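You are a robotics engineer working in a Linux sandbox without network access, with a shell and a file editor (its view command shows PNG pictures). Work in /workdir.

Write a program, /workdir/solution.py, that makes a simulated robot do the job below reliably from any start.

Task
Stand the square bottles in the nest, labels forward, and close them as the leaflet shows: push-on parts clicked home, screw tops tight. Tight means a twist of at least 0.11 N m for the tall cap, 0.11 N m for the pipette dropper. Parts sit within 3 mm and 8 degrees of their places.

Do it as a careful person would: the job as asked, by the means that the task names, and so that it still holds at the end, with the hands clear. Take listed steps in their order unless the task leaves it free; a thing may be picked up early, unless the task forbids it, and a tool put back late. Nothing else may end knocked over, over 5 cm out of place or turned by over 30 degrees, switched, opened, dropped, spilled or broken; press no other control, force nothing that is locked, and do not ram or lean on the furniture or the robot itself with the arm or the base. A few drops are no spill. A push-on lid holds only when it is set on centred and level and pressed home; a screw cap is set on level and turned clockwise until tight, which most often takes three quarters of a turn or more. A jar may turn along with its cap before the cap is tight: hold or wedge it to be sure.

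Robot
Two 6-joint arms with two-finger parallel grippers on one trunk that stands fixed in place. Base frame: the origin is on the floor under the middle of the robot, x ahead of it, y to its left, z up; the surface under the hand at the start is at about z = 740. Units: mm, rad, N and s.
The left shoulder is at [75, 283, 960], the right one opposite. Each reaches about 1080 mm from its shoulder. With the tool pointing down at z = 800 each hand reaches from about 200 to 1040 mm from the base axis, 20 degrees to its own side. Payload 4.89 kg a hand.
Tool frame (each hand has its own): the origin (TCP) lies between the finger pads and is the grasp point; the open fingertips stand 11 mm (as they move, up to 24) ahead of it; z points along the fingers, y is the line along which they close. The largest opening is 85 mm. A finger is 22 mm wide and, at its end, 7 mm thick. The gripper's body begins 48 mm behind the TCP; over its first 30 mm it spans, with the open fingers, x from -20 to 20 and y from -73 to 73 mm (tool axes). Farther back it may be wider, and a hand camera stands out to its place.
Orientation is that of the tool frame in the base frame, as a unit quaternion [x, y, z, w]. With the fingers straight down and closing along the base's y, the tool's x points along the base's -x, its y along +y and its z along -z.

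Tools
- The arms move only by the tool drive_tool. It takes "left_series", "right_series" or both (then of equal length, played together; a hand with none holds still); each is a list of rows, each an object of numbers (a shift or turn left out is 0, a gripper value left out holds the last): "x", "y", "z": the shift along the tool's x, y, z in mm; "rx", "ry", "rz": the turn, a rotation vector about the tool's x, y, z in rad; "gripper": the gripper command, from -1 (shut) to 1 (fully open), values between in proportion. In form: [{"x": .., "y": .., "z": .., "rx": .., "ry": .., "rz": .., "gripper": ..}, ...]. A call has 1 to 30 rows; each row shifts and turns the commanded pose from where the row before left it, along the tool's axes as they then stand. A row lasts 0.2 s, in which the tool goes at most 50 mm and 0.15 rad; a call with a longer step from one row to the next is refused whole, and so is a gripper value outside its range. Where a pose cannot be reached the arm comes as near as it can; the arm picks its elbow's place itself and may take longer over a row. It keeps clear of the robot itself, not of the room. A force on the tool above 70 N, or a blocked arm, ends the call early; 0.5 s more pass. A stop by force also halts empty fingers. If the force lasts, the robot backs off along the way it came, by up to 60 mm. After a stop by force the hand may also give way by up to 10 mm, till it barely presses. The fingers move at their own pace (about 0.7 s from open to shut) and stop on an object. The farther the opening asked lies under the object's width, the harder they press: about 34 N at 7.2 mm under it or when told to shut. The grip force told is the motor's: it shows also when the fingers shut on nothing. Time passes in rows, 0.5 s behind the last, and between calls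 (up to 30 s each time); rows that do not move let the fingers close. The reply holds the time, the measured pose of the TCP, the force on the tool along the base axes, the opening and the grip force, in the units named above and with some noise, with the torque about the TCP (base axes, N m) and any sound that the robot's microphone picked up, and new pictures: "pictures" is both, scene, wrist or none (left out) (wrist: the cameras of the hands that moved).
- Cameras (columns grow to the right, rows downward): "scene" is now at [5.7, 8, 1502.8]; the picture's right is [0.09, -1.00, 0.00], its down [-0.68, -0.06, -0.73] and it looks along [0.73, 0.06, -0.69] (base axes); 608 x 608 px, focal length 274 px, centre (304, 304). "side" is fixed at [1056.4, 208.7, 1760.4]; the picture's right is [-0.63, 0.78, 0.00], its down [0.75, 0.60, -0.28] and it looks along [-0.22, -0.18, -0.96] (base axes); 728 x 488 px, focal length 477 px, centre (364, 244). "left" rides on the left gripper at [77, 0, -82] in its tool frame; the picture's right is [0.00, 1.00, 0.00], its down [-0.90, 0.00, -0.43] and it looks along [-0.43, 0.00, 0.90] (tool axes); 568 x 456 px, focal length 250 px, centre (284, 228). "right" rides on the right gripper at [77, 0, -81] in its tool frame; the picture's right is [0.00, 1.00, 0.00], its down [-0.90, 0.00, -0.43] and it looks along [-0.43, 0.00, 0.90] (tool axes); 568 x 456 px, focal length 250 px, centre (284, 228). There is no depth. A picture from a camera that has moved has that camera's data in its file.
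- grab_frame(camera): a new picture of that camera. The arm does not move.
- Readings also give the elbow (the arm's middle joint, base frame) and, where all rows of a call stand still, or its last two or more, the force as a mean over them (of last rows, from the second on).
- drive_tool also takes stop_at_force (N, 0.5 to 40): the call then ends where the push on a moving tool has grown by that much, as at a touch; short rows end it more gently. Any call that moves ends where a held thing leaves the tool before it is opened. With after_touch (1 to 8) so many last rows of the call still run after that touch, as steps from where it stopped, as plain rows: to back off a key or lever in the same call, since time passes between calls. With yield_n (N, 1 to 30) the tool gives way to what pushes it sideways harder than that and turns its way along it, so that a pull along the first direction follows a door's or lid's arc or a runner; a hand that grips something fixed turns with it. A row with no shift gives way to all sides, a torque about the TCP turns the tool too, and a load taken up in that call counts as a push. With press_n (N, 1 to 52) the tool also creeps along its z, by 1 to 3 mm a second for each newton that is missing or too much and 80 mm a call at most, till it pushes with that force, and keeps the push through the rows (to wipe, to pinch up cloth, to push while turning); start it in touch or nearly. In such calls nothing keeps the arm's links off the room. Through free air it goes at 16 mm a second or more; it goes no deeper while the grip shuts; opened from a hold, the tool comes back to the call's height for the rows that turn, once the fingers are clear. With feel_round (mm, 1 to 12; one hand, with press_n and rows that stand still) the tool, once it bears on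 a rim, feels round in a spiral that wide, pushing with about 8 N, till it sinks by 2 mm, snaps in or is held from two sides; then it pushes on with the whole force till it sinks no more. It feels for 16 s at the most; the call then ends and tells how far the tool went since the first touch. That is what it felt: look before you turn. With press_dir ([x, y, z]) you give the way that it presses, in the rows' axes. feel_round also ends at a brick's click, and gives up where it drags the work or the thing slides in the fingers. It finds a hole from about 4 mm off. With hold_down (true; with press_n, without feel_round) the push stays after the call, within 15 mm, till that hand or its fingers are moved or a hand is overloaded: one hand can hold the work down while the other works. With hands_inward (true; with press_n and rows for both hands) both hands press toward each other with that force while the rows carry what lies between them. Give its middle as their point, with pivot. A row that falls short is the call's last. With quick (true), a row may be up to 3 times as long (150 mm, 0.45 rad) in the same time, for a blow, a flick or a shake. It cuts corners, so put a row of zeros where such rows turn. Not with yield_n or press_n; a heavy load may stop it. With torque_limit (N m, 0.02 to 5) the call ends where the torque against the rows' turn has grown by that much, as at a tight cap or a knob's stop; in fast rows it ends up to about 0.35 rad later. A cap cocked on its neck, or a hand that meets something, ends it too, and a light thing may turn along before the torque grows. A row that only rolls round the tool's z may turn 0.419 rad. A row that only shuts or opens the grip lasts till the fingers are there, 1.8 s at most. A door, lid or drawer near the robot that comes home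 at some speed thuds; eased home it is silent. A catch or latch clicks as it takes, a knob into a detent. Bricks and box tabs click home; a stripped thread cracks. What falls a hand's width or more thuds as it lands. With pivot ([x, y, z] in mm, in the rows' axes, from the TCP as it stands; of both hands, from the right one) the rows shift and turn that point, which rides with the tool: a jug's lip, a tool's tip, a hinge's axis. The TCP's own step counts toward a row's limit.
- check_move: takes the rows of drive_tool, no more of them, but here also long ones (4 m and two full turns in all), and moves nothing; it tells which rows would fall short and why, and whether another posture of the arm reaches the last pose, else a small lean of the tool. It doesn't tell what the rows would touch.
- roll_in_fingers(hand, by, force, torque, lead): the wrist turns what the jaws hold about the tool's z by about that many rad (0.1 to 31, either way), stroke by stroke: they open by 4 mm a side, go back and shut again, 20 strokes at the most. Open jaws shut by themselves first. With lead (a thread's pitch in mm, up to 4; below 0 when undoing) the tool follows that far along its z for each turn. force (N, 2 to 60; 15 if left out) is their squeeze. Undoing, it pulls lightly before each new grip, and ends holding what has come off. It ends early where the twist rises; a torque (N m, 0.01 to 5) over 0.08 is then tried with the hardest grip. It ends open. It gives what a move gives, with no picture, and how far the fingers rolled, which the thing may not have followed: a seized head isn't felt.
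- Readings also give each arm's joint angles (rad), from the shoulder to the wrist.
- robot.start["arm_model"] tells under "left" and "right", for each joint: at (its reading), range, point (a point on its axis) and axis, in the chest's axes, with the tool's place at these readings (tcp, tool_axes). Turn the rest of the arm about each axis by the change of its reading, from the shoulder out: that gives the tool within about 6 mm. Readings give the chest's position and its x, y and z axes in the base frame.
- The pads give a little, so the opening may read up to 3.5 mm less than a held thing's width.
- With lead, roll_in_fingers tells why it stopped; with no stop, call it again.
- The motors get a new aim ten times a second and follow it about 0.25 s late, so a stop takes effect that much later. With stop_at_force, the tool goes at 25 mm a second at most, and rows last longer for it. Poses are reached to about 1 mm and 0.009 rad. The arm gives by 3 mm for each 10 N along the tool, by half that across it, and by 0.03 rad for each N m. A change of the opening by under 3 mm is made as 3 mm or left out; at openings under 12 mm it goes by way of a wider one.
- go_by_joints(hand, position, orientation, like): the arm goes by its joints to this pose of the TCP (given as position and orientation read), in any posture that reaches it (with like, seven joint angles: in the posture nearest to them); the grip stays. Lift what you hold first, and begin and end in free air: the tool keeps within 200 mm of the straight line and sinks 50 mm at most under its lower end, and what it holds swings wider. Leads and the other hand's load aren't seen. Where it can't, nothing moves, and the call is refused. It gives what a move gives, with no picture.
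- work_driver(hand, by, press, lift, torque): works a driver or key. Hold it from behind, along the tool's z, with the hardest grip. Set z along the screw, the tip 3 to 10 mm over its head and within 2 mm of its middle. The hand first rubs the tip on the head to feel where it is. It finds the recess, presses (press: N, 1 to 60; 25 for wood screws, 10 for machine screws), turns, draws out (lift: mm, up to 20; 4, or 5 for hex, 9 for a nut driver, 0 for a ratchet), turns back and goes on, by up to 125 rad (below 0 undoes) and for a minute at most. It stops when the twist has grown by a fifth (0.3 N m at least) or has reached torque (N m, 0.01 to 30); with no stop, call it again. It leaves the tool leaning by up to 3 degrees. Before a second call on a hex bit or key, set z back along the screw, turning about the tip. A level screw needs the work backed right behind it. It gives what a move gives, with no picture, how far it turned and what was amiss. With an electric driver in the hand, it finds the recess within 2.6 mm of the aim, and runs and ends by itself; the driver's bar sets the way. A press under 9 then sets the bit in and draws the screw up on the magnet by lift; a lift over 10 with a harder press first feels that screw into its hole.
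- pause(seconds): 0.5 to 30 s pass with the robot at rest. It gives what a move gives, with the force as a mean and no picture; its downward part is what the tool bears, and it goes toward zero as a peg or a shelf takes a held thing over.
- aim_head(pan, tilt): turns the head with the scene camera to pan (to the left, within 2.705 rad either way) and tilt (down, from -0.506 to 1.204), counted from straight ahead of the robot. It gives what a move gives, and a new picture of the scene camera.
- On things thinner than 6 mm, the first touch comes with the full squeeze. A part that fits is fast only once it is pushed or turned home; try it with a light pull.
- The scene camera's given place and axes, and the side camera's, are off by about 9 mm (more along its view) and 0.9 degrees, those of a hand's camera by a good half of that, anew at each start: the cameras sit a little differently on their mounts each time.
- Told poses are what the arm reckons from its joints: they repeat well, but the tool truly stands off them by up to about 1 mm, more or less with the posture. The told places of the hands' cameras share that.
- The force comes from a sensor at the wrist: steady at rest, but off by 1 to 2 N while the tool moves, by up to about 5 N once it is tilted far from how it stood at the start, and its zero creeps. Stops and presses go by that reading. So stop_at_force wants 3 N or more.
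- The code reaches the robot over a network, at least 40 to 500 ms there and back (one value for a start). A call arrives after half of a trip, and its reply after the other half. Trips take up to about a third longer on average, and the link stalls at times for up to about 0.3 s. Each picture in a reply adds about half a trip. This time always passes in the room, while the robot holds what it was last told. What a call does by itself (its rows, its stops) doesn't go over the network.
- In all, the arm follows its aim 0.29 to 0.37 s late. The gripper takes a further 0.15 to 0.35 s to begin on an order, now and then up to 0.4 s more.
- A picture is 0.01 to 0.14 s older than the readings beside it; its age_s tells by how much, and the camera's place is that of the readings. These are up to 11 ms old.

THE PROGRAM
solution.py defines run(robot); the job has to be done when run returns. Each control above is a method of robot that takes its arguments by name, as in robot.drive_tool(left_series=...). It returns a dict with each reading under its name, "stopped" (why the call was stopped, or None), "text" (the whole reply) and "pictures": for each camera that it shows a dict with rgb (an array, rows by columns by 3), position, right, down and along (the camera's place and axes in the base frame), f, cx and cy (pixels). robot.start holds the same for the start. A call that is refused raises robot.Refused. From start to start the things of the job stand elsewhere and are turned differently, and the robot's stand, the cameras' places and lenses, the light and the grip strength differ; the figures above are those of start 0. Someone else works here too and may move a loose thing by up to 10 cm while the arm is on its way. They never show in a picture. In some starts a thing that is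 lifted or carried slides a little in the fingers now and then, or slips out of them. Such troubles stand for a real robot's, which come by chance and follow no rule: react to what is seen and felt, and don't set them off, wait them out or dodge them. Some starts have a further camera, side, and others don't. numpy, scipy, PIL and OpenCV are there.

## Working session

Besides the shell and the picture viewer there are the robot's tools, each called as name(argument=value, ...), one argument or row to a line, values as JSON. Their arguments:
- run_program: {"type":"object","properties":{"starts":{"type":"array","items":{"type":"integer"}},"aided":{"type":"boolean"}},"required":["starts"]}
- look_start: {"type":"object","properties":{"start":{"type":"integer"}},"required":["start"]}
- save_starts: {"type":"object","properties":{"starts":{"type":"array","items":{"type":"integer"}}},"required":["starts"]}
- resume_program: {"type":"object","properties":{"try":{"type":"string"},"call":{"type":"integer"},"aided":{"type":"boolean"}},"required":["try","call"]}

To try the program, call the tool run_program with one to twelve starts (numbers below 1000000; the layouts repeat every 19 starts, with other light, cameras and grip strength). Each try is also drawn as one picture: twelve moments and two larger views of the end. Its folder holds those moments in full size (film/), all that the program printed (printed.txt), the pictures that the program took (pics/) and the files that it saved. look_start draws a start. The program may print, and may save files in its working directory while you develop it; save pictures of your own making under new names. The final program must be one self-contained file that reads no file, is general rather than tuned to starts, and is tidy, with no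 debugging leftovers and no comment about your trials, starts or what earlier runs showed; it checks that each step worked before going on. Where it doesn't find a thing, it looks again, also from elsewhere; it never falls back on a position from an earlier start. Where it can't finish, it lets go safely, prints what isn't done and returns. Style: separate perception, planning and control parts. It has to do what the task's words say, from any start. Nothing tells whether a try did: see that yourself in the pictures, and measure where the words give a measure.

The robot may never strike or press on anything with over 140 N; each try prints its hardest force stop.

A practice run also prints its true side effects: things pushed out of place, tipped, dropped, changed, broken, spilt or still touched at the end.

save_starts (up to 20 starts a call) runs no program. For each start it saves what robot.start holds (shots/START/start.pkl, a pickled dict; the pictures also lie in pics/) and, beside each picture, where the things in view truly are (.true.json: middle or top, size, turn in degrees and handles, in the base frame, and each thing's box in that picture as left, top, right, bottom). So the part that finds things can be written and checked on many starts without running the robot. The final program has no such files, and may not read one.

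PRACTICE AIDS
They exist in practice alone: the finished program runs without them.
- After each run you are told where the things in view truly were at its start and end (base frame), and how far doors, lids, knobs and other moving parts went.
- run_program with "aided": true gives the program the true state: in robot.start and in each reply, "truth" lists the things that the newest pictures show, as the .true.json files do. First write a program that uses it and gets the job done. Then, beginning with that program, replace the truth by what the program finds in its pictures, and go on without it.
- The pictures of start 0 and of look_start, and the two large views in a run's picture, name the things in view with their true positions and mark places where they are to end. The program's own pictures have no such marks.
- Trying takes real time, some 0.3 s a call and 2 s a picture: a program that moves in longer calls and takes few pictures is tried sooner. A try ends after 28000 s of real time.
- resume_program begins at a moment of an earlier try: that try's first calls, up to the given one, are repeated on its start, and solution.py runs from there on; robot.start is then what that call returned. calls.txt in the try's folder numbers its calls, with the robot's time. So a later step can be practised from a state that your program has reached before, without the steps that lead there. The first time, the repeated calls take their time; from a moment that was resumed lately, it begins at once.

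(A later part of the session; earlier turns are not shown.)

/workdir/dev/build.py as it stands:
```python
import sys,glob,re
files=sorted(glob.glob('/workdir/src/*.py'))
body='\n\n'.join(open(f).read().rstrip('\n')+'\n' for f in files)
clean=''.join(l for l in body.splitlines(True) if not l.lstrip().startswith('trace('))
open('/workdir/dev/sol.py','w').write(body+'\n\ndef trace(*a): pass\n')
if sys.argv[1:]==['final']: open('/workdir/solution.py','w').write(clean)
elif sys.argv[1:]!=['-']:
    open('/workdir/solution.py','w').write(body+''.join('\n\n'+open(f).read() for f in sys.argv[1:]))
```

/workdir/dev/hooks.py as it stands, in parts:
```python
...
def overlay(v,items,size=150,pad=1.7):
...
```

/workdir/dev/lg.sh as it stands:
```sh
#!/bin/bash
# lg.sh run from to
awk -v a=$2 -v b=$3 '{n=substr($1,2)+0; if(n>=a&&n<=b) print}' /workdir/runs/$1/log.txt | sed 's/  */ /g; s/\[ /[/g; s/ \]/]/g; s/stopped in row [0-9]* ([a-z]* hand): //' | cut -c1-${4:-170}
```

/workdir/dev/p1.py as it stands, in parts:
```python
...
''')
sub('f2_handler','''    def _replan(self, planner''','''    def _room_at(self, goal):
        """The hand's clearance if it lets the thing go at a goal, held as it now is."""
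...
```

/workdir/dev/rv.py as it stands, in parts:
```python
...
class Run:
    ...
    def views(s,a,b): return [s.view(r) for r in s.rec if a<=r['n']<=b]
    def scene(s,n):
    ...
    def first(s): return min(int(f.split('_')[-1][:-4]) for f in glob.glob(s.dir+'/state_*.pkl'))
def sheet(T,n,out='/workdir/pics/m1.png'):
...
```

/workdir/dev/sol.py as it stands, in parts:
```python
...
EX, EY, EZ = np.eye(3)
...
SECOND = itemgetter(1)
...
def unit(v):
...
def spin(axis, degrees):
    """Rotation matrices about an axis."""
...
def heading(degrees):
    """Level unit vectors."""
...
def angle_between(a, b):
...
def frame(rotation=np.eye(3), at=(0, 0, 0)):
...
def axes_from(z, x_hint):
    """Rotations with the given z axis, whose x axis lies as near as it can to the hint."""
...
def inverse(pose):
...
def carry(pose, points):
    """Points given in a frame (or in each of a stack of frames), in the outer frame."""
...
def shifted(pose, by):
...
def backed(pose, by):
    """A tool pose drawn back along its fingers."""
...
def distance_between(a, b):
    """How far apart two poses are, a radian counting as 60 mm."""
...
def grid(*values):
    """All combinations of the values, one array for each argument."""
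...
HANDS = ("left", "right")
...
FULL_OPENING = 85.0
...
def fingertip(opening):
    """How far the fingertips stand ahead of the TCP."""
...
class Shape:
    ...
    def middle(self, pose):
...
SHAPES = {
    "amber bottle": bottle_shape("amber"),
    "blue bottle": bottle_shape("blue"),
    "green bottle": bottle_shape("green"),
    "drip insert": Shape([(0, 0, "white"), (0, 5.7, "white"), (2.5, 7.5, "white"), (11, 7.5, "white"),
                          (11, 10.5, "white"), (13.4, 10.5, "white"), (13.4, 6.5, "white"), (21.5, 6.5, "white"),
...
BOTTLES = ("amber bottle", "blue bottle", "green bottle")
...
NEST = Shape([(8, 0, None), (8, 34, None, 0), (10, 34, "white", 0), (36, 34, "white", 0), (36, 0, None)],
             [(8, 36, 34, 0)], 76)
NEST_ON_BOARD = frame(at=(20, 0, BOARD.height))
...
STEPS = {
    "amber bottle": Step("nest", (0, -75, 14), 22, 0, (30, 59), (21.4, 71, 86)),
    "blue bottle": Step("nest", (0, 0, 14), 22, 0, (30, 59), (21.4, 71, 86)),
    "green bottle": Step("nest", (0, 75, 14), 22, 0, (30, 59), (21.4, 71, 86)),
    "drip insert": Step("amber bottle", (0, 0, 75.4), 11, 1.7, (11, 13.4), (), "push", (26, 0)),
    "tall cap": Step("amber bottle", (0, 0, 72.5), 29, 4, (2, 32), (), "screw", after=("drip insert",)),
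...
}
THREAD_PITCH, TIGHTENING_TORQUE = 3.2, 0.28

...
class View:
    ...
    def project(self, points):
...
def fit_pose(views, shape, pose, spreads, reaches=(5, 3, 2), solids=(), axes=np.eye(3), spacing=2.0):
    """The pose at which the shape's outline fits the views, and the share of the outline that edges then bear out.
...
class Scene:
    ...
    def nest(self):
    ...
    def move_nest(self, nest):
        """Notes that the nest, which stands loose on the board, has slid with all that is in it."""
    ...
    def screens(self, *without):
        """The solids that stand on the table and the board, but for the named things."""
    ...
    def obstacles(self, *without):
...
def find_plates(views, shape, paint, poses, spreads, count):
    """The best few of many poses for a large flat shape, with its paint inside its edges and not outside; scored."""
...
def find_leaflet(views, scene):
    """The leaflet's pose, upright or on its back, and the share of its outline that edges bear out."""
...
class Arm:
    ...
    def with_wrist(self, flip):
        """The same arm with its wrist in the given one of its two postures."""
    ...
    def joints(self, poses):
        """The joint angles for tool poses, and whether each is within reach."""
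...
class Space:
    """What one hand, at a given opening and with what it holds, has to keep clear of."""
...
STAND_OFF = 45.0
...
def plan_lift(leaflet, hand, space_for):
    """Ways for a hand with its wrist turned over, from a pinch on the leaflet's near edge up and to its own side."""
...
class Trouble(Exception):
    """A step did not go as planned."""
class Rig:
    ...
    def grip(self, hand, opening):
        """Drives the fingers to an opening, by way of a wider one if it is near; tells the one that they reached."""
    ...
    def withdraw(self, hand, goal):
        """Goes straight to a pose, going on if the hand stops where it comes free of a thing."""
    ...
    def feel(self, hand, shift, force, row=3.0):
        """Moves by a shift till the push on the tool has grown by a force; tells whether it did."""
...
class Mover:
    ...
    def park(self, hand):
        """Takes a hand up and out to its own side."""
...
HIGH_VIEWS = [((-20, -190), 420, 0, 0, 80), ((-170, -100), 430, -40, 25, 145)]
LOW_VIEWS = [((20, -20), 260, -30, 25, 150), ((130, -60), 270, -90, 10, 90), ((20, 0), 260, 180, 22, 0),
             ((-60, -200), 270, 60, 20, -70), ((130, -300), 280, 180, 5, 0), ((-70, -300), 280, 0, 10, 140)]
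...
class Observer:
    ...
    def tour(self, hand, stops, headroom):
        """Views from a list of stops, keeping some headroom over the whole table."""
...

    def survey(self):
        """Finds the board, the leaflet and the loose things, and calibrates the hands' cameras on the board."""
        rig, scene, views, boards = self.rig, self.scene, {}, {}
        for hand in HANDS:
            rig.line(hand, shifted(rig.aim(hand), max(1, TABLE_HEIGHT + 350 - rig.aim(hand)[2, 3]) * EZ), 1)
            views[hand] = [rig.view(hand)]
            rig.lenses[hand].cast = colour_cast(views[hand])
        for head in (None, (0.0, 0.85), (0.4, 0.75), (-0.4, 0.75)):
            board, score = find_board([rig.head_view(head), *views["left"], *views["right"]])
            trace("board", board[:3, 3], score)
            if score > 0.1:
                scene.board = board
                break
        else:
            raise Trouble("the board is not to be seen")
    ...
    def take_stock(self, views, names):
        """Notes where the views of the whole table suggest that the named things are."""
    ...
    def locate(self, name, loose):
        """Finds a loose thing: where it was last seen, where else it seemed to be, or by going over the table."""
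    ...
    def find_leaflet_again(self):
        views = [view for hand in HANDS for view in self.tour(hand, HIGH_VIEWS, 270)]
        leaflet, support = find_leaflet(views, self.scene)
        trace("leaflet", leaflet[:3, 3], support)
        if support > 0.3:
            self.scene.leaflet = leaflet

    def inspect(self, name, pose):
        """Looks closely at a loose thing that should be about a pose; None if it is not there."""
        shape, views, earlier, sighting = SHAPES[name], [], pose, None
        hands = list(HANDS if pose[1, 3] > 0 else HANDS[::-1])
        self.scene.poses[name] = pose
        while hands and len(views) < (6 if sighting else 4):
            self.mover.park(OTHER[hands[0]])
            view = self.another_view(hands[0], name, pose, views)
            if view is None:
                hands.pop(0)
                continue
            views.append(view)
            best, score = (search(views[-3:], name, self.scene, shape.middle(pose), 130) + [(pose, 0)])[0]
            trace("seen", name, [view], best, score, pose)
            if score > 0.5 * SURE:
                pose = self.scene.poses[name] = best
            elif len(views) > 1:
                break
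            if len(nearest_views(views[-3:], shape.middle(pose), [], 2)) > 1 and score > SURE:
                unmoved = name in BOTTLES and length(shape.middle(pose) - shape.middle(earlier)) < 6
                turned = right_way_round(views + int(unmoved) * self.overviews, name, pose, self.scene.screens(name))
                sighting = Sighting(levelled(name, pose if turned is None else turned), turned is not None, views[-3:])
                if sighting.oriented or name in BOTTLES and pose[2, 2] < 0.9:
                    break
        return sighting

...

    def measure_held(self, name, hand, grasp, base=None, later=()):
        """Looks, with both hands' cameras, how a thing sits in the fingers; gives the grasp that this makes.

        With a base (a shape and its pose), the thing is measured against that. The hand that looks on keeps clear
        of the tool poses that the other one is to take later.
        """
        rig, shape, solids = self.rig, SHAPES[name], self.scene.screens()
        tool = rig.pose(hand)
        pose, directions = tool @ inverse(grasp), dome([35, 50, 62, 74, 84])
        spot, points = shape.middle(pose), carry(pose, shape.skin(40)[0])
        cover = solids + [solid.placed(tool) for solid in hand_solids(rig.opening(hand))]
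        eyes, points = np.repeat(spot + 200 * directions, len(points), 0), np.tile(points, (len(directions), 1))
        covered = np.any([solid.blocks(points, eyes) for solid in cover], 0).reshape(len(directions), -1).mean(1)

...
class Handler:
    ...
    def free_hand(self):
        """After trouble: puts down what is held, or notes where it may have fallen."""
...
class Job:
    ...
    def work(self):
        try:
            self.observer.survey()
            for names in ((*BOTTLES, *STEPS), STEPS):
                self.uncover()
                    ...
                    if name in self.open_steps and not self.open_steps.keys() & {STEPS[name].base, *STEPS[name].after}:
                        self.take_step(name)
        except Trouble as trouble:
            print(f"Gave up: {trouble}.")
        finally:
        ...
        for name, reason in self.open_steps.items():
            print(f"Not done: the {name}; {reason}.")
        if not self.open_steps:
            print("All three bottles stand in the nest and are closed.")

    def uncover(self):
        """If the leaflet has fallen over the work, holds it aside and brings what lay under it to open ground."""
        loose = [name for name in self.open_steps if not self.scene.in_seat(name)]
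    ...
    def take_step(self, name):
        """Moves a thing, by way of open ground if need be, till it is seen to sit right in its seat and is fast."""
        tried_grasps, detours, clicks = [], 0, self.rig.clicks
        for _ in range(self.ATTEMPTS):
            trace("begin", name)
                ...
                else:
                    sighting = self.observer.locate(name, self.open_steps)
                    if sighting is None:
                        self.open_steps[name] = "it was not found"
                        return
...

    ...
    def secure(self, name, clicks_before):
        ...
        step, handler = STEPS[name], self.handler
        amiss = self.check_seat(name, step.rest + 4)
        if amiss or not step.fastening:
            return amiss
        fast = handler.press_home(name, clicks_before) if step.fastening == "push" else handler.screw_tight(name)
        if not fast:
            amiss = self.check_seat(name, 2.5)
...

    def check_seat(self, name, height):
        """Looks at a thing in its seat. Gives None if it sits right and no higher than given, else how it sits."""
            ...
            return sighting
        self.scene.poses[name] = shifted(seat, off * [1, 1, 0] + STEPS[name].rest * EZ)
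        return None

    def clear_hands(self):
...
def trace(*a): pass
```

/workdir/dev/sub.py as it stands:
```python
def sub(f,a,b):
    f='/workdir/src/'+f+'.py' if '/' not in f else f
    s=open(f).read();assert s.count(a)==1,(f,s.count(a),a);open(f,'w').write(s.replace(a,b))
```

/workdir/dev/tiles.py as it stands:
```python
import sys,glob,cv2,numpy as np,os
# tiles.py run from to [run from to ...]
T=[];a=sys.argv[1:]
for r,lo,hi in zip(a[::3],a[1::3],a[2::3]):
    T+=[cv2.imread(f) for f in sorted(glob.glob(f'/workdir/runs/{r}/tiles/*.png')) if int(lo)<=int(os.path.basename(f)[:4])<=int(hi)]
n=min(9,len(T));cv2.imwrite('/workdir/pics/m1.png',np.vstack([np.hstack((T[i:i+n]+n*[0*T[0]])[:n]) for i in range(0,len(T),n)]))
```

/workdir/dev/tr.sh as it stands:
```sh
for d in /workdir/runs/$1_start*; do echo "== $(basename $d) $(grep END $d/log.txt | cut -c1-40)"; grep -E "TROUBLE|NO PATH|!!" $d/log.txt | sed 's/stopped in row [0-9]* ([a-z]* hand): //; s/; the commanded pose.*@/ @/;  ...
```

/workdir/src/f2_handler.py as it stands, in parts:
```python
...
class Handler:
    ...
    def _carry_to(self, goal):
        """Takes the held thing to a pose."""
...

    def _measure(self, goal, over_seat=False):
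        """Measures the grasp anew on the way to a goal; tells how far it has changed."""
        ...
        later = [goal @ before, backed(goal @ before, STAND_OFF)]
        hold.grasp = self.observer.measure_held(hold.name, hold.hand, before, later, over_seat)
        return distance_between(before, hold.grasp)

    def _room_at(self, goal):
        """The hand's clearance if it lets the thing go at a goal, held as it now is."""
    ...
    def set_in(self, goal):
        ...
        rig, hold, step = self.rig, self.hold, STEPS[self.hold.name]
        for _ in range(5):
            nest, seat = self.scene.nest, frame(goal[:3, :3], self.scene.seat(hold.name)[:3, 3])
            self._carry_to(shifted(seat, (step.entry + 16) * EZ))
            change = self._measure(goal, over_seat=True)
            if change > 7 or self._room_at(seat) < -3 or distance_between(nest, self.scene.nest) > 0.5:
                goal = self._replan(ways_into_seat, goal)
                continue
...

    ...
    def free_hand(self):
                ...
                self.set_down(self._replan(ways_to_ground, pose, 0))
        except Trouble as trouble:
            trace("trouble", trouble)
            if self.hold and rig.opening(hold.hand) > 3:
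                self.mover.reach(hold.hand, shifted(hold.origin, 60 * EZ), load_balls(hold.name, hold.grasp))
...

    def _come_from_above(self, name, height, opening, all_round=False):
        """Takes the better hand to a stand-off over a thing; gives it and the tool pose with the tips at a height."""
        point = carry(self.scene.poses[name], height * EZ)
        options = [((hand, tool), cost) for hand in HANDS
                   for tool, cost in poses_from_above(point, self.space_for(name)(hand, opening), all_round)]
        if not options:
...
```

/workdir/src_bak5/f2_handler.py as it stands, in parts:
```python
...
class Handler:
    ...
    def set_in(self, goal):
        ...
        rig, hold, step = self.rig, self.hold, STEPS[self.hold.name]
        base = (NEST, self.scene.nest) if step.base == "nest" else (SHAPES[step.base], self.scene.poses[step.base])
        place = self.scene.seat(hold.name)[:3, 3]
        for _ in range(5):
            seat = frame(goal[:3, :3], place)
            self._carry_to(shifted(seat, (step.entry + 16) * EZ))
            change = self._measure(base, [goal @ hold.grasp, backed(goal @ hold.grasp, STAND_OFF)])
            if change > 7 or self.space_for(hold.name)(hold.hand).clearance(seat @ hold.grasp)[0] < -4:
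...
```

```bash
cd /workdir; for r in 023_start26 023_start49; do echo $r; grep -E "survey|held|seated| in \[|TROUBLE" runs/$r/log.txt | sed 's/  */ /g; s/\[ /[/g; s/ \]/]/g; s/stopped in row [0-9]* ([a-z]* hand): //; s/ at \[[^]]*\]//' | cut -c1-100; done | head -64; cd dev; python3 - <<'E'
from rv import *
for nm in ('023_start26','023_start49'):
    R=Run(nm);last=None
    for r in R.rec:
        t=r['T'].get('bottle nest');x=t and (t['centre'],t['yaw'])
        if x!=last: print(nm,r['n'],x);last=x
    print(R.scene(R.first()).nest[:3].ravel())
E
```

```text
023_start26
#42 survey [670.5 -10.4 739.7] [0.5 -0.1 1.6] leaflet [811.5 241. 855.9] 0.8446339618542255
#177 held amber n2 s0.69 tilt 0 d [0.6 -1.5 1.1] 0° err [0.4 -0.4 0.] 1
#180 in [0.4 -0.2 0.5]: F [-0.7 -0.6 -0.2] w 36.7 | touch
#184 seated amber n2 s0.70 tilt 1 d [-0.1 0.4 1.6] 1° err [0.3 0. 1.3] 0
#204 held blue n2 s0.68 tilt 0 d [1.1 -0.3 -0.3] 0° err [0.1 -0.1 0.7] 0
#207 in [0.3 0.2 0.6]: F [-0.8 -0.7 0.6] w 37.2 | touch
#211 seated blue n2 s0.70 tilt 0 d [-0.1 0.1 1.9] 0° err [0.4 -0.3 1.7] 0
#237 held green n2 s0.59 tilt 1 d [-1.6 -1.7 1.6] 1° err [-1.2 -0.1 0.5] 0
#241 in [-0.4 -0.4 1.3]: F [-0.2 -0.9 0.9] w 36.7 | touch
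#249 seated green n3 s0.63 tilt 2 d [0.2 -0.6 1.2] 2° err [0.8 -0. 0.9] 0
#266 held drip n2 s0.58 tilt 6 d [-0.7 -0.5 -0.4] 5° err [-1.2 0.1 0.9] 6
#271 held drip n2 s0.58 tilt 2 d [1.5 -1.4 -2.1] 2° err [0.4 -0.7 -2.1] 1
#275 in [-0.1 -0.3 2.6]: F [0.6 -0.5 1.4] w 20.7 | touch
#279 seated drip n2 s0.49 tilt 2 d [1.2 -0.1 -0.8] 2° err [2.4 -0.6 -2.7] 0
#304 held tall n2 s0.69 tilt 3 d [0.9 -0.4 1.6] 3° err [1. -0.2 -0.1] 3
#308 in [0.7 0.2 4.5]: F [-2. -0.7 1.] w 29.1 | touch
#312 seated tall n2 s0.58 tilt 0 d [0.9 1.7 3.5] 0° err [1.1 1.1 -0.8] 0
#335 held pour n2 s0.53 tilt 1 d [-0.6 0. -1.3] 1° err [0. 0.4 -0.6] 1
#339 in [0.2 -0. 1.5]: F [2.1 0.3 0.9] w 24.4 | touch
#343 seated pour n2 s0.56 tilt 3 d [-1.2 3.2 4.6] 3° err [-0.9 3.7 3.6] 0
#388 held dust n2 s0.63 tilt 2 d [2.5 -2.6 1.8] 2° err [-0.4 -2.7 0.6] 1
#391 in [0.4 -0.8 14.3]: F [-2. -1.2 1.3] w 14.3 | touch
#392 in [0.7 -1.8 1.7]: F [-3. -1.5 6.1] w 14.3 | the right tool went since the first touch: [0.3, -
#396 seated dust n2 s0.59 tilt 2 d [1.7 -3.8 2.] 2° err [1.2 -2.7 0.8] 0
#410 held dust n2 s0.65 tilt 2 d [-0.2 0.9 -0.5] 2° err [-1. 1. 0.6] 2
#414 in [-0.2 0.2 1.4]: F [-0.7 -0.3 1.1] w 14.3 | touch
#418 seated dust n2 s0.66 tilt 2 d [0.3 -0.7 3.1] 2° err [-0.2 0.3 2.] 0
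#445 held pipet n2 s0.36 tilt 0 d [-3.9 1. -0.] 1° err [-0.1 -0.5 -0.] 1
#447 in [2. 0. 12.4]: F [3.5 0.9 -0.4] w 28.3 | touch
#448 !! the left tool went since the first touch: [-0.3, 0.1, -7.6] it sank and bears again, or is h
#448 in [1.7 -0.1 4.8]: F [3.7 1.1 0.6] w 28.3 | the left tool went since the first touch: [-0.3, 0.
#452 seated pipet n2 s0.50 tilt 1 d [1.1 0.3 0.8] 1° err [-0.4 0.3 -3.4] 0
023_start49
#42 survey [769.9 -110. 740.4] [0.7 -0.1 -1.2] leaflet [527. -180.1 874.6] 0.6632705193729072
#74 held amber n2 s0.64 tilt 1 d [0.5 0.7 0.2] 1° err [-0.3 0.9 2.2] 0
#99 held amber n2 s0.67 tilt 1 d [-0.3 0.2 -0.2] 1° err [0.4 0.7 0.9] 0
#103 in [0.5 0.3 0.6]: F [-0.5 -0.2 0.3] w 36.7 | touch
#107 seated amber n2 s0.74 tilt 2 d [0.1 1.9 0.2] 2° err [0. 0.9 0.6] 0
#145 held blue n2 s0.71 tilt 2 d [0.2 -0.4 -0.] 2° err [0.1 -0.9 1.9] 2
#149 in [0.1 -1. 1.3]: F [-0.4 1.1 3.2] w 36.7 | touch
#153 seated blue n2 s0.70 tilt 1 d [0. -1.4 0.8] 1° err [-0.1 -1.4 1.2] 0
#177 held green n2 s0.58 tilt 1 d [0.5 -0.4 -0.1] 1° err [-0. 0.4 0.3] 0
#179 in [-0.3 0. 0.4]: F [0.4 -0.2 1.2] w 36.7 | touch
#185 seated green n2 s0.77 tilt 1 d [-0.1 0.4 -0.2] 1° err [-0.3 0.4 0.2] 0
#223 held drip n2 s0.55 tilt 5 d [0.8 0.4 0.3] 5° err [0.7 -0.1 1.3] 1
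#223 TROUBLE it sits askew in the fingers @ ['set_in', '_replan']
#248 held drip n2 s0.66 tilt 2 d [0.3 -0.6 0.1] 2° err [-0.6 0.2 1.] 1
#252 in [-1. -0.4 3.8]: F [-0.9 -0.2 2.7] w 20.7 | touch
#256 seated drip n2 s0.59 tilt 2 d [-0.2 -0.3 1.5] 2° err [0.5 -0.5 0.3] 0
#282 held tall n2 s0.61 tilt 1 d [-0.5 -0.2 0.3] 1° err [-1. -0.9 0.2] 0
#286 in [-0.1 0.8 12.1]: F [-0.2 0.2 1.1] w 29.2 | touch
#287 !! the right tool went since the first touch: [0.3, -0.2, -7.5] it sank and bears again, or is 
#287 in [-0. 0.3 4.3]: F [0.2 0.4 0.4] w 29.2 | the right tool went since the first touch: [0.3, -0.
#293 seated tall n3 s0.60 tilt 1 d [1. 1.2 5.1] 1° err [1.6 2. 1.5] 0
#318 held pour n2 s0.45 tilt 2 d [-2. 0.2 -5.6] 3° err [2.1 1.3 -3.9] 1
#322 held pour n2 s0.38 tilt 11 d [-1.7 -5.3 4.2] 11° err [0.2 -4.5 1.3] 4
#322 TROUBLE it sits askew in the fingers @ ['set_in', '_replan']
#345 held pour n2 s0.39 tilt 5 d [-2.8 -1.5 -2.6] 5° err [-0.3 0.2 -1.2] 2
#349 held pour n2 s0.44 tilt 8 d [0.2 -0.7 1.9] 7° err [-0.3 -0.4 0.5] 7
#349 TROUBLE it sits askew in the fingers @ ['set_in', '_replan']
#373 held pour n2 s0.36 tilt 1 d [-1.8 -4.8 -0.5] 0° err [0.1 -2.4 2.3] 1
#377 in [0.4 -0.8 2.4]: F [-1.7 -0.8 -0.5] w 24.8 | touch
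#381 seated pour n2 s0.40 tilt 2 d [-0.3 0.9 2.7] 2° err [0.1 -1.5 2.3] 0
023_start26 2 ([690.0, -10.0, 766.0], 90.0)
[  1.     0.     0.   690.47  -0.     1.     0.   -10.39   0.     0.     1.   747.74]
023_start49 2 ([790.0, -110.0, 766.0], 90.0)
[   1.     -0.      0.    789.88    0.      1.      0.   -110.      0.      0.      1.    748.45]
```

```bash
cd /workdir/dev; cat > p3.py <<'E'
from sub import sub
sub('c4_search','''def work_area(scene, step):''','''def find_nest(views, scene):
    """The nest's pose: the one that is noted, unless the views bear another one out clearly better."""
    def fit(start, spread=5.0):
        return fit_pose(views, NEST, start, [spread, spread, 0.3, 0.01, 0.01, spread / 2], (5, 3, 2), spacing=5)

    x, y, turn = grid(*2 * [np.arange(-110, 111, 10)], np.arange(-30, 31, 6))
    poses = scene.nest @ frame(spin(EZ, turn), np.stack([x, y, 0 * x], 1))
    rough = max(find_plates(views, NEST, "white", poses, [6, 6, 0, 0, 0, 3], 2), key=SECOND)[0]
    x, y, turn = grid(*2 * [(-12, -6, 0, 6, 12)], (-3, 0, 3))
    nest, support = max(map(fit, rough @ frame(spin(EZ, turn), np.stack([x, y, 0 * x], 1))), key=SECOND)
    trace("nest", (inverse(scene.nest) @ nest)[:2].ravel(), support, fit(scene.nest, 0.05)[1])
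    if support < fit(scene.nest, 0.05)[1] + 0.15:
        return scene.nest
    return frame(axes_from(EZ, nest[:3, 0]), [*nest[:2, 3], scene.nest[2, 3]])


def find_tipped(views, name, scene):
    """The pose of a seated bottle if the views show that it has been tipped in its pocket; else None."""
    def fit(start):
        return fit_pose(views, SHAPES[name], start, [3, 3, 3, 4, 4, 4], (5, 3, 2), scene.screens(name))

    seat = scene.seat(name)
    leans = [frame(spin(axis, lean), 6 * EZ) for axis in (EX, EY) for lean in (-20, -10, 10, 20)]
    upright, support = fit(seat)
    pose = max([(upright, support + 0.1), *(fit(seat @ lean) for lean in leans)], key=SECOND)[0]
    trace("tipped", name, views, pose, support, seat)
    return pose if angle_between(pose[:3, 2], EZ) > 5 else None


def work_area(scene, step):''')
E
python3 p3.py; cd ..; python3 dev/build.py -; cd dev; export OMP_NUM_THREADS=1; cat > t17.py <<'E'
from rv import *
rng=np.random.default_rng(1)
L=[]
sol.trace=lambda *a:L.append(a)
for name in sys.argv[1:]:
    R=Run(name);n=R.first();sc=R.scene(n);V=R.views(0,n);low={h:[v for v in V if v.rec['hand']==h][3:5] for h in HANDS};V=low['left']+low['right'];true=sc.nest;out=[]
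    for k in (0,.03,.06,.3,1):
        sc.nest_on_board=NEST_ON_BOARD@frame(spin(EZ,k*rng.uniform(-20,20)),100*k*heading(rng.uniform(0,360)));t=time.time()
        d=inverse(true)@find_nest(V,sc);out.append('%.0f: %.1f %.1f %.1f° %.2f/%.2f'%(100*k,d[0,3],d[1,3],np.degrees(d[1,0]),L[-1][2],L[-1][3]))
    print(name,' | '.join(out),'%.0fs'%(time.time()-t),flush=True)
E
python3 t17.py 023_start54 023_start49 023_start33 020_start42 023_start26 020_start46
grep -h "seated pour" ../runs/02[03]*/log.txt | sed 's/.*err//' | tr -s ' ' | tr '\n' ' '; echo; grep -h "seated blue" ../runs/02[03]*/log.txt | sed 's/.*err//' | tr -s ' '| tr '\n' ' '
```

```text
023_start54 0: 0.0 0.0 -0.0° 0.85/0.85 | 3: -0.2 -0.1 0.0° 0.85/0.26 | 6: -0.1 -0.1 0.0° 0.85/0.10 | 30: -0.2 -0.1 0.0° 0.85/0.04 | 100: -0.1 -0.1 0.0° 0.85/0.04 2s
023_start49 0: 0.0 0.0 -0.0° 0.88/0.88 | 3: 0.0 -0.1 0.0° 0.88/0.61 | 6: 0.0 -0.1 0.0° 0.88/0.13 | 30: 0.0 -0.1 0.0° 0.88/0.03 | 100: 0.0 -0.1 0.0° 0.88/0.02 2s
023_start33 0: 0.0 0.0 0.0° 0.89/0.88 | 3: -0.1 0.0 0.0° 0.89/0.26 | 6: -0.1 0.0 0.0° 0.89/0.33 | 30: -0.1 0.0 0.0° 0.89/0.05 | 100: -0.1 0.0 0.0° 0.89/0.05 2s
020_start42 0: 0.0 0.0 -0.0° 0.81/0.81 | 3: -0.0 -0.1 0.0° 0.81/0.56 | 6: -0.0 -0.1 0.0° 0.81/0.08 | 30: -0.0 -0.1 0.0° 0.81/0.02 | 100: -0.0 -0.1 0.0° 0.81/0.04 2s
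023_start26 0: 0.0 0.0 0.0° 0.85/0.84 | 3: -0.1 -0.1 0.0° 0.85/0.54 | 6: -0.0 -0.2 -0.0° 0.85/0.29 | 30: -0.0 -0.1 0.0° 0.85/0.47 | 100: -0.0 -0.1 0.0° 0.85/0.03 2s
020_start46 0: 0.0 0.0 0.0° 0.88/0.88 | 3: -0.1 0.0 0.0° 0.88/0.57 | 6: -0.1 0.0 0.0° 0.88/0.09 | 30: -0.1 0.0 0.0° 0.88/0.07 | 100: -0.1 0.0 0.0° 0.88/0.03 2s
 [ 0.3 -0.3 0.6] 0  [-0. -0.5 0.9] 0  [-0.5 -0.2 0.6] 0  [ 0. -0.9 0.5] 0  [ 0.5 -0.4 0.6] 0  [-0.2 0.3 0.8] 0  [-0.8 1.6 0.1] 0  [ 0.8 -0.1 0.1] 0  [0.1 0.2 0.3] 0  [ 0.4 0.2 -0.3] 0  [ 0.7 -0. -0.2] 0  [-0.9 -0.4 0.6] 0  [ 0.2 -0.3 -0.2] 0  [-0.9 3.7 3.6] 0  [ 0.5 -0.7 0.6] 0  [ 0.3 0.4 -0.1] 0  [ 0.1 -0.6 0.7] 0  [ 0.1 -1.5 2.3] 0  [ 0.3 -1.2 0.2] 0  [0.6 0.7 0.4] 0  [0.4 0. 0.2] 0  [0.4 0.7 0.3] 0  [ 0.1 -0.2 1. ] 0 
 [-0. -0.2 -0.4] 0  [-0.1 -1.1 -1.1] 0  [-0.7 -0. 1. ] 0  [-0.4 -0.4 -0.9] 0  [ 0.4 -0. 0.2] 0  [-0.2 0.2 0. ] 0  [-0.5 -0.6 0.9] 0  [ 0.4 0.1 -1. ] 0  [ 0.3 0.1 -0.2] 0  [ 0.8 0.4 -0.8] 0  [0. 0.3 0.4] 0  [-0.5 0.1 -0.4] 0  [ 0.2 0.5 -0.8] 0  [ 0.4 -0.3 1.7] 0  [-0.5 -0.3 -0.2] 0  [ 0.6 -0.4 0.4] 0  [ 2.5 -0.1 0. ] 0  [ 0.6 0.6 -0.5] 0  [-0.1 -1.4 1.2] 0  [0.2 0.1 0.5] 0  [ 0.5 -0. -0.3] 0  [ 1.1 -0.2 -0.4] 0  [-0.1 0.8 0.4] 0  [-0.3 0.5 -0.3] 0 
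```

```bash
cd /workdir/dev; cat > p4.py <<'E'
from sub import sub
sub('f2_handler','''    def _measure(self, goal, over_seat=False):''','''    def _measure(self, goal, base=None):''')
sub('f2_handler','''before, later, over_seat)''','''before, later, base)''')
sub('f2_handler','''        for _ in range(5):
            nest, seat = self.scene.nest, frame(goal[:3, :3], self.scene.seat(hold.name)[:3, 3])
            self._carry_to(shifted(seat, (step.entry + 16) * EZ))
            change = self._measure(goal, over_seat=True)
            if change > 7 or self._room_at(seat) < -3 or distance_between(nest, self.scene.nest) > 0.5:
''','''        base = (NEST, self.scene.nest) if step.base == "nest" else (SHAPES[step.base], self.scene.poses[step.base])
        for _ in range(5):
            seat = frame(goal[:3, :3], self.scene.seat(hold.name)[:3, 3])
            self._carry_to(shifted(seat, (step.entry + 16) * EZ))
            if self._measure(goal, base) > 7 or self._room_at(goal) < -3:
''')
sub('f1_observer','''    def measure_held(self, name, hand, grasp, base=None, later=()):''','''    def measure_held(self, name, hand, grasp, later, base):''')
sub('f1_observer','''        With a base (a shape and its pose), the thing is measured against that. The hand that looks on keeps clear
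        of the tool poses that the other one is to take later.
''','''        The hand that looks on keeps clear of the tool poses that the other one is to take later. With a base (a
        shape and its pose), the thing is measured against that.
''')
sub('f1_observer','''    def inspect(self, name, pose):''','''    def look_over_nest(self, bottles):
        """Notes where the nest now stands; gives the poses of those of the seated bottles that are tipped."""
        views = self.tour_with_both(LOW_VIEWS[:2], 98)
        self.scene.move_nest(find_nest(views, self.scene))
        poses = {name: find_tipped(views, name, self.scene) for name in bottles}
        return {name: pose for name, pose in poses.items() if pose is not None}

    def inspect(self, name, pose):''')
sub('f1_observer','''    def survey(self):''','''    def tour_with_both(self, stops, headroom):
        for hand in HANDS:
            self.mover.park(hand)
        views = [view for hand in HANDS for view in self.tour(hand, stops, headroom)]
        if not views:
            raise Trouble("the cameras cannot get over the table")
        return views

    def survey(self):''')
sub('f1_observer','''                for hand in HANDS:
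                    self.mover.park(hand)
                self.take_stock([view for hand in HANDS for view in self.tour(hand, stops, 98)], loose)
''','''                self.take_stock(self.tour_with_both(stops, 98), loose)
''')
sub('f1_observer','''        views = [view for hand in HANDS for view in self.tour(hand, HIGH_VIEWS, 270)]
        leaflet, support = find_leaflet(views, self.scene)
''','''        leaflet, support = find_leaflet(self.tour_with_both(HIGH_VIEWS, 270), self.scene)
''')
sub('f2_handler','''    def _come_from_above(self, name, height, opening, all_round=False):
        """Takes the better hand to a stand-off over a thing; gives it and the tool pose with the tips at a height."""
        point = carry(self.scene.poses[name], height * EZ)
        options = [((hand, tool), cost) for hand in HANDS
''','''    def _come_from_above(self, name, height, opening, all_round=False, line=np.zeros(3)):
        """Takes the better hand to a stand-off over a thing; gives it and its pose with the TCP at a height.

        The fingers close along the given line if they can.
        """
        point = carry(self.scene.poses[name], height * EZ)
        options = [((hand, tool), cost + 200 * abs(tool[:3, 0] @ line)) for hand in HANDS
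''')
open('/workdir/src/f2_handler.py','a').write('''
    def straighten(self, name, pose):
        """Stands a bottle that is tipped in its pocket upright, by closing the fingers on its top."""
        rig, tips = self.rig, SHAPES[name].height - 4
        hand, tool = self._come_from_above(name, tips + fingertip(25), FULL_OPENING, line=unit(pose[:3, 2] * [1, 1, 0]))
        try:
            if rig.feel(hand, -STAND_OFF * EZ, 5):
                raise Trouble("the fingers met something on the way in")
            rig.grip(hand, 0)
            rig.feel(hand, -12 * EZ, 6, 1)
        finally:
            rig.grip(hand, FULL_OPENING)
            rig.withdraw(hand, backed(tool, STAND_OFF + 20))
''')
sub('g_job','''                        self.take_step(name)
        except''','''                        self.take_step(name)
            self.review()
        except''')
sub('g_job','''        tried_grasps, detours, clicks = [], 0, self.rig.clicks
''','''        tried_grasps, detours, clicks, plan = [], 0, self.rig.clicks, None
''')
sub('g_job','''                else:
                    sighting = self.observer.locate(name, self.open_steps)
''','''                else:
                    if plan and plan.final:
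                        plan = None
                        self.review()
                    sighting = self.observer.locate(name, self.open_steps)
''')
sub('g_job','''        amiss = self.check_seat(name, step.rest + 4)
''','''        amiss = self.check_seat(name, step.rest + 4)
        if amiss:
            self.review()
            amiss = self.check_seat(name, step.rest + 4)
''')
sub('g_job','''shifted(seat, off * [1, 1, 0] + STEPS[name].rest * EZ)
        return None
''','''shifted(seat, [*off[:2].clip(-POCKET_PLAY, POCKET_PLAY), STEPS[name].rest])
        return None

    def review(self):
        """Looks whether the nest has slid or a seated bottle has been tipped, and straightens such a bottle."""
        bottles = [name for name in BOTTLES if name not in self.open_steps]
        for _ in range(3):
            tipped = self.observer.look_over_nest(bottles)
            if not tipped:
                return
            for name, pose in tipped.items():
                self.handler.straighten(name, pose)
        raise Trouble("a bottle does not stay upright in its pocket")
''')
sub('g_job','''        except Trouble as trouble:
            print(f"Gave up: {trouble}.")
        finally:''','''            if not self.open_steps:
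                print("All three bottles stand in the nest and are closed.")
        except Trouble as trouble:
            print(f"Gave up: {trouble}.")
        finally:''')
sub('g_job','''{reason}.")
        if not self.open_steps:
            print("All three bottles stand in the nest and are closed.")
''','''{reason}.")
''')
sub('b_models','''THREAD_PITCH, TIGHTENING_TORQUE = 3.2, 0.28''','''POCKET_PLAY, THREAD_PITCH, TIGHTENING_TORQUE = 1.2, 3.2, 0.28''')
E
python3 p4.py; cd ..; python3 dev/build.py -; export OMP_NUM_THREADS=1; (python3 dev/t7.py 0 1 2 16 > /tmp/a.txt 2>&1 &) ; python3 dev/t7.py 3 4 11 14; cat /tmp/a.txt; cd dev; python3 - <<'E'
from rv import *
for nm in ('023_start7','023_start15','023_start26'):
    R=Run(nm);sc=R.scene(R.first());t=time.time()
    w=plan_lift(sc.leaflet,'right',lambda h,o,without=(),load=None:Space(R.arms[h],sc.obstacles(*without),o,load))
    print(nm,w and (len(w),(inverse(sc.leaflet)@w[0][0])[:3,2:].T.ravel(),R.arms['right'].with_wrist(-1).joints(w[0][0])[0]),[l for l in open(R.dir+'/log.txt') if ' lift [' in l])
E
```

```text
3 ambe rF-3/w37 0s | blue rF1/w37 0s | gree lF-1/w37 0s | drip rs74/w21 rF35/w21 top-2/-3 3s | tall lF-4/w29 top1/0 1s | pour ls108/w25 rF10/w25 top-1/0 4s | dust ls88/w19 rF33/w15 top5/6 5s | pipe ls74/w29 rF14/w29 top0/999 4s
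023_start7 (2, array([  0.34,  -0.94,  -0.  ,  57.26, 197.52,  -1.  ]), array([ 0.97,  1.2 ,  0.83,  0.72, -2.39, -1.26])) ['#42 lift [  1.   -0.    0.2  58.6   0.2  -0.   -1.  197.9  -0.    1.   -0.   -1. ]\n']
023_start15 (2, array([  0.,  -1.,  -0.,  60., 198.,  -1.]), array([ 0.94,  0.99,  1.18,  0.6 , -2.4 ,  2.22])) ['#42 lift [ -1.  -0.   0.  60.   0.  -0.  -1. 198.  -0.  -1.  -0.  -1.]\n']
023_start26 (2, array([  0.34,  -0.94,   0.  ,  57.26, 197.52,  -1.  ]), array([ 0.96,  1.19,  0.85,  0.73, -2.38, -1.24])) ['#42 lift [  1.    0.    0.2  58.6   0.2  -0.   -1.  197.9   0.    1.    0.   -1. ]\n']Traceback (most recent call last):
  File "/workdir/dev/t7.py", line 5, in <module>
    V,lens,T,S,B=calibrated(s);sc=Scene();sc.board=B;sc.poses={n:levelled(n,G[s,n][0]) for n in SHAPES if (s,n) in G};lf=T['closure trial leaflet']
                 ~~~~~~~~~~^^^
  File "/workdir/dev/data.py", line 13, in calibrated
    V,lens,T,S=load(s);C=pickle.load(open('/workdir/dev/cals.pkl','rb'))
               ~~~~^^^
  File "/workdir/dev/data.py", line 6, in load
    L=pickle.load(open(f'/workdir/runs/{run}_start{s}/log.pkl','rb'));lens={h:Lens(CAMERA_MOUNT) for h in HANDS};V=[];T={}
                  ~~~~^^^^^^^^^^^^^^^^^^^^^^^^^^^^^^^^^^^^^^^^^^^^^^
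FileNotFoundError: [Errno 2] No such file or directory: '/workdir/runs/008_start4/log.pkl'
```

```bash
cd /workdir/dev; python3 - <<'E'
from sub import sub
sub('d2_grasps','/ 2 + 20 * arm.strain','/ 2 + 8 * arm.strain')
sub('g_job','''        self.observer.find_leaflet_again()
''','''        self.handler.free_hand()
        self.observer.find_leaflet_again()
''')
E
cd ..; cat /tmp/a.txt; echo "029_start54 362" > dev/resume.txt; python3 dev/build.py dev/hooks.py
```

```text
0 ambe rF-3/w37 0s | blue rF-2/w37 0s | gree lF-0/w37 0s | drip rs130/w21 rF30/w21 top2/-3 2s | tall ls64/w29 rF1/w29 top3/-0 4s | pour ls125/w60 rF14/w25 top-0/-0 5s | dust ls102/w15 rF31/w15 top5/5 4s | pipe lF39/w29 top1/1 6s
1 ambe rs114/w37 rF14/w37 1s | blue rs53/w37 rF-2/w37 1s | gree rF2/w37 0s | drip rs43/w21 rF24/w21 top-3/-4 5s | tall lF11/w29 top-0/-1 1s | pour lF21/w25 top-1/-2 1s | dust ls86/w15 rF30/w15 top4/4 3s | pipe ls88/w29 rF14/w29 top-1/-0 4s
Traceback (most recent call last):
  File "/workdir/dev/t7.py", line 5, in <module>
    V,lens,T,S,B=calibrated(s);sc=Scene();sc.board=B;sc.poses={n:levelled(n,G[s,n][0]) for n in SHAPES if (s,n) in G};lf=T['closure trial leaflet']
                 ~~~~~~~~~~^^^
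  File "/workdir/dev/data.py", line 13, in calibrated
    V,lens,T,S=load(s);C=pickle.load(open('/workdir/dev/cals.pkl','rb'))
               ~~~~^^^
  File "/workdir/dev/data.py", line 6, in load
    L=pickle.load(open(f'/workdir/runs/{run}_start{s}/log.pkl','rb'));lens={h:Lens(CAMERA_MOUNT) for h in HANDS};V=[];T={}
                  ~~~~^^^^^^^^^^^^^^^^^^^^^^^^^^^^^^^^^^^^^^^^^^^^^^
FileNotFoundError: [Errno 2] No such file or directory: '/workdir/runs/008_start2/log.pkl'
```

resume_program(
  try="029_start54",
  call=362,
  aided=true,
)

```text
start 54: the program ran to its end; ended at 1492 s after 117 calls; force stops 0; side effects: none; picture: runs/031_start54/film.png
truly, at the start (base frame, mm): amber square bottle middle [758.0, -275.0, 791.0], turned -162.0 degrees; blue square bottle middle [852.0, -217.0, 791.0], turned -30.0 degrees; green square bottle middle [653.0, -56.0, 791.0], turned -40.0 degrees; drip insert middle [885.0, 95.0, 749.0], turned 9.0 degrees; tall cap middle [717.0, 337.0, 764.0], turned -118.0 degrees; pour spout middle [872.0, 191.0, 752.0], turned -146.0 degrees; dust cap middle [797.0, 398.0, 747.0], turned -93.0 degrees; pipette dropper middle [639.0, 382.0, 754.0], turned 54.0 degrees; stapler middle [740.0, 610.0, 916.0], turned -100.0 degrees; stapler arm middle [740.0, 608.0, 941.0], turned to -0.0 degrees (shut 0.0, open 9.0); marker pen middle [500.0, 610.0, 909.0], turned -170.0 degrees; closure trial leaflet middle [459.0, 44.0, 873.0], turned 90.0 degrees; cheesecloth middle [670.0, -459.0, 768.0], its own corners [[686.0, -441.0, 749.0], [727.0, -351.0, 744.0], [694.0, -524.0, 770.0], [630.0, -608.0, 741.0]], 21% lying open; tape dispenser middle [950.0, 600.0, 936.0], turned -90.0 degrees; bottle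 nest middle [740.0, 40.0, 766.0], turned 90.0 degrees; closure trial board middle [720.0, 40.0, 770.0], turned 90.0 degrees
truly, at the end (base frame, mm): amber square bottle middle [744.0, -35.0, 805.0], turned 91.0 degrees; blue square bottle middle [743.0, 40.0, 805.0], turned 91.0 degrees; green square bottle middle [741.0, 115.0, 805.0], turned 88.0 degrees; tall cap middle [744.0, -35.0, 851.0], turned 123.0 degrees; pour spout middle [743.0, 40.0, 862.0], turned 53.0 degrees; dust cap middle [743.0, 40.0, 887.0], turned 142.0 degrees; pipette dropper middle [741.0, 115.0, 832.0], turned 103.0 degrees; marker pen middle [500.0, 610.0, 909.0], turned -170.0 degrees; stapler arm middle [740.0, 608.0, 941.0], turned to -0.0 degrees (shut 0.0, open 9.0); stapler middle [740.0, 610.0, 916.0], turned -100.0 degrees; ink pad middle [460.0, 800.0, 907.0], turned -90.0 degrees; PACKED stamp middle [580.0, 830.0, 935.0], turned -90.0 degrees; cheesecloth middle [670.0, -459.0, 768.0], its own corners [[686.0, -441.0, 749.0], [727.0, -351.0, 744.0], [694.0, -524.0, 770.0], [630.0, -608.0, 741.0]], 21% lying open; tape dispenser middle [950.0, 600.0, 936.0], turned -90.0 degrees
truly, parts that move: stapler arm turns from 0 (shut) to 9 (open) degrees: -0 at the start, -0 to -0 on the way, -0 at the end
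All three bottles stand in the nest and are closed.
```

```bash
cd /workdir; dev/lg.sh 031_start54 362 500 150; rm -f pics/m1.png; python3 dev/tiles.py 031_start54 400 480
```

```text
#362 BEGIN pipette dropper real 94 cpu 0 sim 1056
#366 seen pipet n1 s0.00 at [712.7 -167.1 763.7] tilt 90 d [0. 0. 0.] 0° err [1.7 -1.1 1.7] 90
#368 seen pipet n1 s0.40 at [711.8 -163.6 760.4] tilt 87 d [-0.9 3.5 -3.2] 3° err [0.8 2.4 -1.6] 90
#368 plan right final lean 27 waist [-2.7 0. 12.5] w 29/44 c23 goal [740. 115. 783.] z [0.4 0.1 -0.9]
#373 pre pipet n1 s0.62 at [711.6 -164.1 760.4] tilt 88 d [-0.3 -0.5 0.] 2° err [0.6 1.9 -1.6] 90
#377 shut [0.4 0.1 0.5]: F [-0.9 -4.9 -2.3] w 28.4 | 
#384 held pipet n2 s0.57 at [734.9 115.9 913.9] tilt 5 d [-3.5 -0.7 1.4] 5° err [-0.1 -0.1 -3.1] 4
#384 TROUBLE it sits askew in the fingers @ ['set_in', '_replan']
#388 down [1.2 1.3 -2.1]: F [-0.7 -4.1 -1.1] w 28.4 | touch
#390 BEGIN pipette dropper real 191 cpu 4 sim 1155
#404 nest [1. -0. -0. 1.5 0. 1. -0. 0.1] 0.3542159041338923 0.24309374421017058
#404 tipped amber n4 s0.21 at [740.8 -34.8 804.] tilt 4 d [0.3 0.1 0.] 4° err [-3.2 -7.8 -10.] 13
#404 tipped blue n4 s0.67 at [743.3 40. 804.1] tilt 1 d [2.8 -0.1 0.1] 1° err [0.3 -0. -0.9] 0
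#404 tipped green n4 s0.70 at [740.9 115.5 803.8] tilt 0 d [0.3 0.4 -0.1] 0° err [0.9 0.5 -1.2] 0
#406 seen pipet n1 s0.44 at [630.6 -48.7 762.6] tilt 89 d [2.3 -1.7 -1.1] 1° err [0.6 -0.7 0.6] 90
#408 seen pipet n1 s0.45 at [630.2 -46. 759.5] tilt 84 d [-0.4 2.7 -3.1] 5° err [0.2 2. -2.5] 90
#408 plan right final lean 20 waist [-2.7 0. 12.5] w 29/44 c19 goal [740. 115. 783.] z [0.2 0.2 -0.9]
#412 pre pipet n1 s0.62 at [630. -46.1 759.7] tilt 85 d [-0.2 -0.1 0.2] 1° err [-0. 1.9 -2.3] 90
#416 shut [0.2 -0.2 -0.2]: F [-1. -6. -1.6] w 28.4 | 
#418 !! the held thing left the tool; the commanded pose is now the measured one
#418 TROUBLE the held thing left the tool; the commanded pose is now the measured one @ ['set_in', '_carry_to', 'reach', 'go', 'follow']
#418 BEGIN pipette dropper real 268 cpu 11 sim 1253
#430 nest [1. -0. -0. 1.5 0. 1. -0. 0.1] 0.4061237031174557 0.2629187027580111
#430 tipped amber n4 s0.72 at [744. -34.4 804.6] tilt 0 d [3.4 0.5 0.7] 0° err [-0. 0.6 -0.4] 0
#430 tipped blue n4 s0.70 at [743.1 40.2 804.2] tilt 1 d [2.6 0.1 0.2] 1° err [0.1 0.2 -0.8] 0
#430 tipped green n4 s0.67 at [740.8 115.4 804.1] tilt 0 d [0.2 0.3 0.2] 0° err [0.8 0.4 -0.9] 0
#432 seen pipet n1 s0.41 at [618.2 -51.5 761.6] tilt 89 d [-52.2 32.5 0.4] 72° err [0.2 0.5 -0.4] 90
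#434 seen pipet n1 s0.43 at [617.8 -50.2 760.6] tilt 88 d [-0.4 1.2 -1.] 1° err [-0.2 1.8 -1.4] 90
#434 plan left final lean 55 waist [-0. 0. 15.5] w 29/44 c22 goal [740. 115. 783.] z [-0.4 -0.7 -0.6]
#439 pre pipet n1 s0.74 at [617.9 -50.1 761.2] tilt 88 d [0. 0.1 0.5] 1° err [-0.1 1.9 -0.8] 90
#442 shut [0.1 -0.3 0.2]: F [-1.7 0.5 0.1] w 28.4 | 
#448 held pipet n2 s0.53 at [738.2 117.1 911.3] tilt 4 d [-1. 0.7 0.7] 4° err [-0.8 0.1 -1.7] 1
#452 held pipet n2 s0.54 at [739.2 118.5 911.] tilt 1 d [0.4 1.5 0.7] 1° err [-0.8 1.5 -1.] 3
#456 in [-1.5 1. 4.7]: F [3.1 -0.8 4.] w 28.4 | touch
#458 BEGIN pipette dropper real 394 cpu 18 sim 1384
#460 seated pipet n2 s0.67 at [741. 113.9 834.6] tilt 1 d [1.2 -1.4 3.6] 1° err [1. -0.1 -1.4] 0
#467 screw [0.6 0.3 -3.3]: F [-0.1 0. 0.9] w 43.5 | fingers rolled: 8.151 strokes: 5 stopped: the twist at the wrist rose to the torque asked for
#479 nest [1. -0. -0. 1.6 0. 1. -0. 0.1] 0.4021777833516832 0.27606052012192556
#479 tipped amber n4 s0.72 at [744. -34.6 804.4] tilt 1 d [3.5 0.3 0.5] 1° err [0. 0.4 -0.6] 0
#479 tipped blue n4 s0.68 at [743.2 40. 804.2] tilt 0 d [2.6 -0.1 0.3] 0° err [0.2 -0. -0.8] 0
#479 tipped green n4 s0.76 at [741.6 115.1 804.4] tilt 1 d [1. 0. 0.4] 1° err [0.6 0.1 -0.6] 0
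#479 END real 499 cpu 21 {}
```

View /workdir/pics/m1.png

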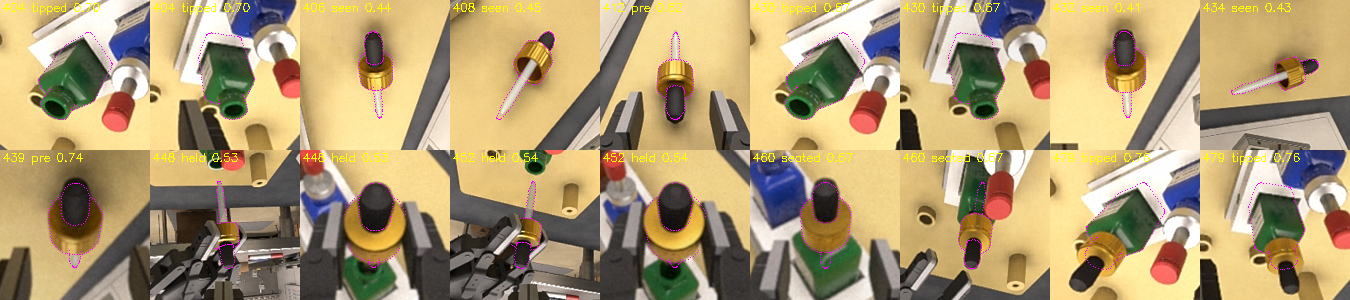

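```bash
cd /workdir/dev; export OMP_NUM_THREADS=1; cat > t18.py <<'E'
from rv import *
R=Run('031_start54');V=R.views(391,404);sc=R.scene(404);name='amber bottle';seat=sc.seat(name);sh=SHAPES[name]
res=[]
for az in range(0,360,45):
  for lean in (10,20):
    for rise in (4,11):
        P,s=fit_pose(V,sh,seat@frame(spin(heading(az),lean),rise*EZ),[3,3,3,4,4,4],(6,4,2),sc.screens(name));res.append((s,az,lean,rise,P))
res.sort(key=lambda r:-r[0])
for s,az,lean,rise,P in res[:6]: print(round(s,2),az,lean,rise,sh.middle(P),angle_between(P[:3,2],EZ))
P=res[0][-1];T=[]
for v in V:
    im=overlay(v,[(sh,P)]);k=im.shape[1]/568;c=(v.project(sh.middle(P))*k).astype(int);r=int(80*k)
    T.append(cv2.resize(cv2.getRectSubPix(im,(2*r,2*r),tuple(map(float,c))),(300,300)))
sheet(T,4)
E
rm -f ../pics/m1.png; python3 t18.py
```

```text
Traceback (most recent call last):
  File "/workdir/dev/t18.py", line 2, in <module>
    R=Run('031_start54');V=R.views(391,404);sc=R.scene(404);name='amber bottle';seat=sc.seat(name);sh=SHAPES[name]
  File "/workdir/dev/rv.py", line 16, in __init__
    for r,f in zip(s.rec,F): r['file']=f;assert r['hand'] in f,(r['n'],f)
                                                ^^^^^^^^^^^^^^
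AssertionError: (383, '/workdir/runs/031_start54/pics/430_right.png')
```

View /workdir/pics/m1.png

```text
The path /workdir/pics/m1.png does not exist. Please provide a valid path.
```

```bash
cd /workdir/dev; export OMP_NUM_THREADS=1; ls ../runs/031_start54/pics/*.png | head -8 | xargs -n1 basename | tr '\n' ' '; sed -i 's/for r,f in zip(s.rec,F):/for r,f in zip(s.rec,F[-len(s.rec):]):/' rv.py; python3 t18.py
```

```text
418_right.png 423_right.png 425_right.png 430_right.png 441_left.png 442_right.png 454_left.png 456_left.png 0.34 180 10 11 [744.41 -26.44 813.79] 13.823883087030998
0.34 180 10 4 [744.67 -26.68 813.09] 14.648573215083411
0.31 135 10 11 [744.87 -26.49 813.83] 11.235068732665336
0.21 180 20 4 [739.37 -23.79 798.94] 24.069527863835674
0.2 135 20 4 [750.29 -26.33 806.04] 18.11523423058539
0.2 135 10 4 [744.59 -27.67 811.29] 9.01149443029053
```

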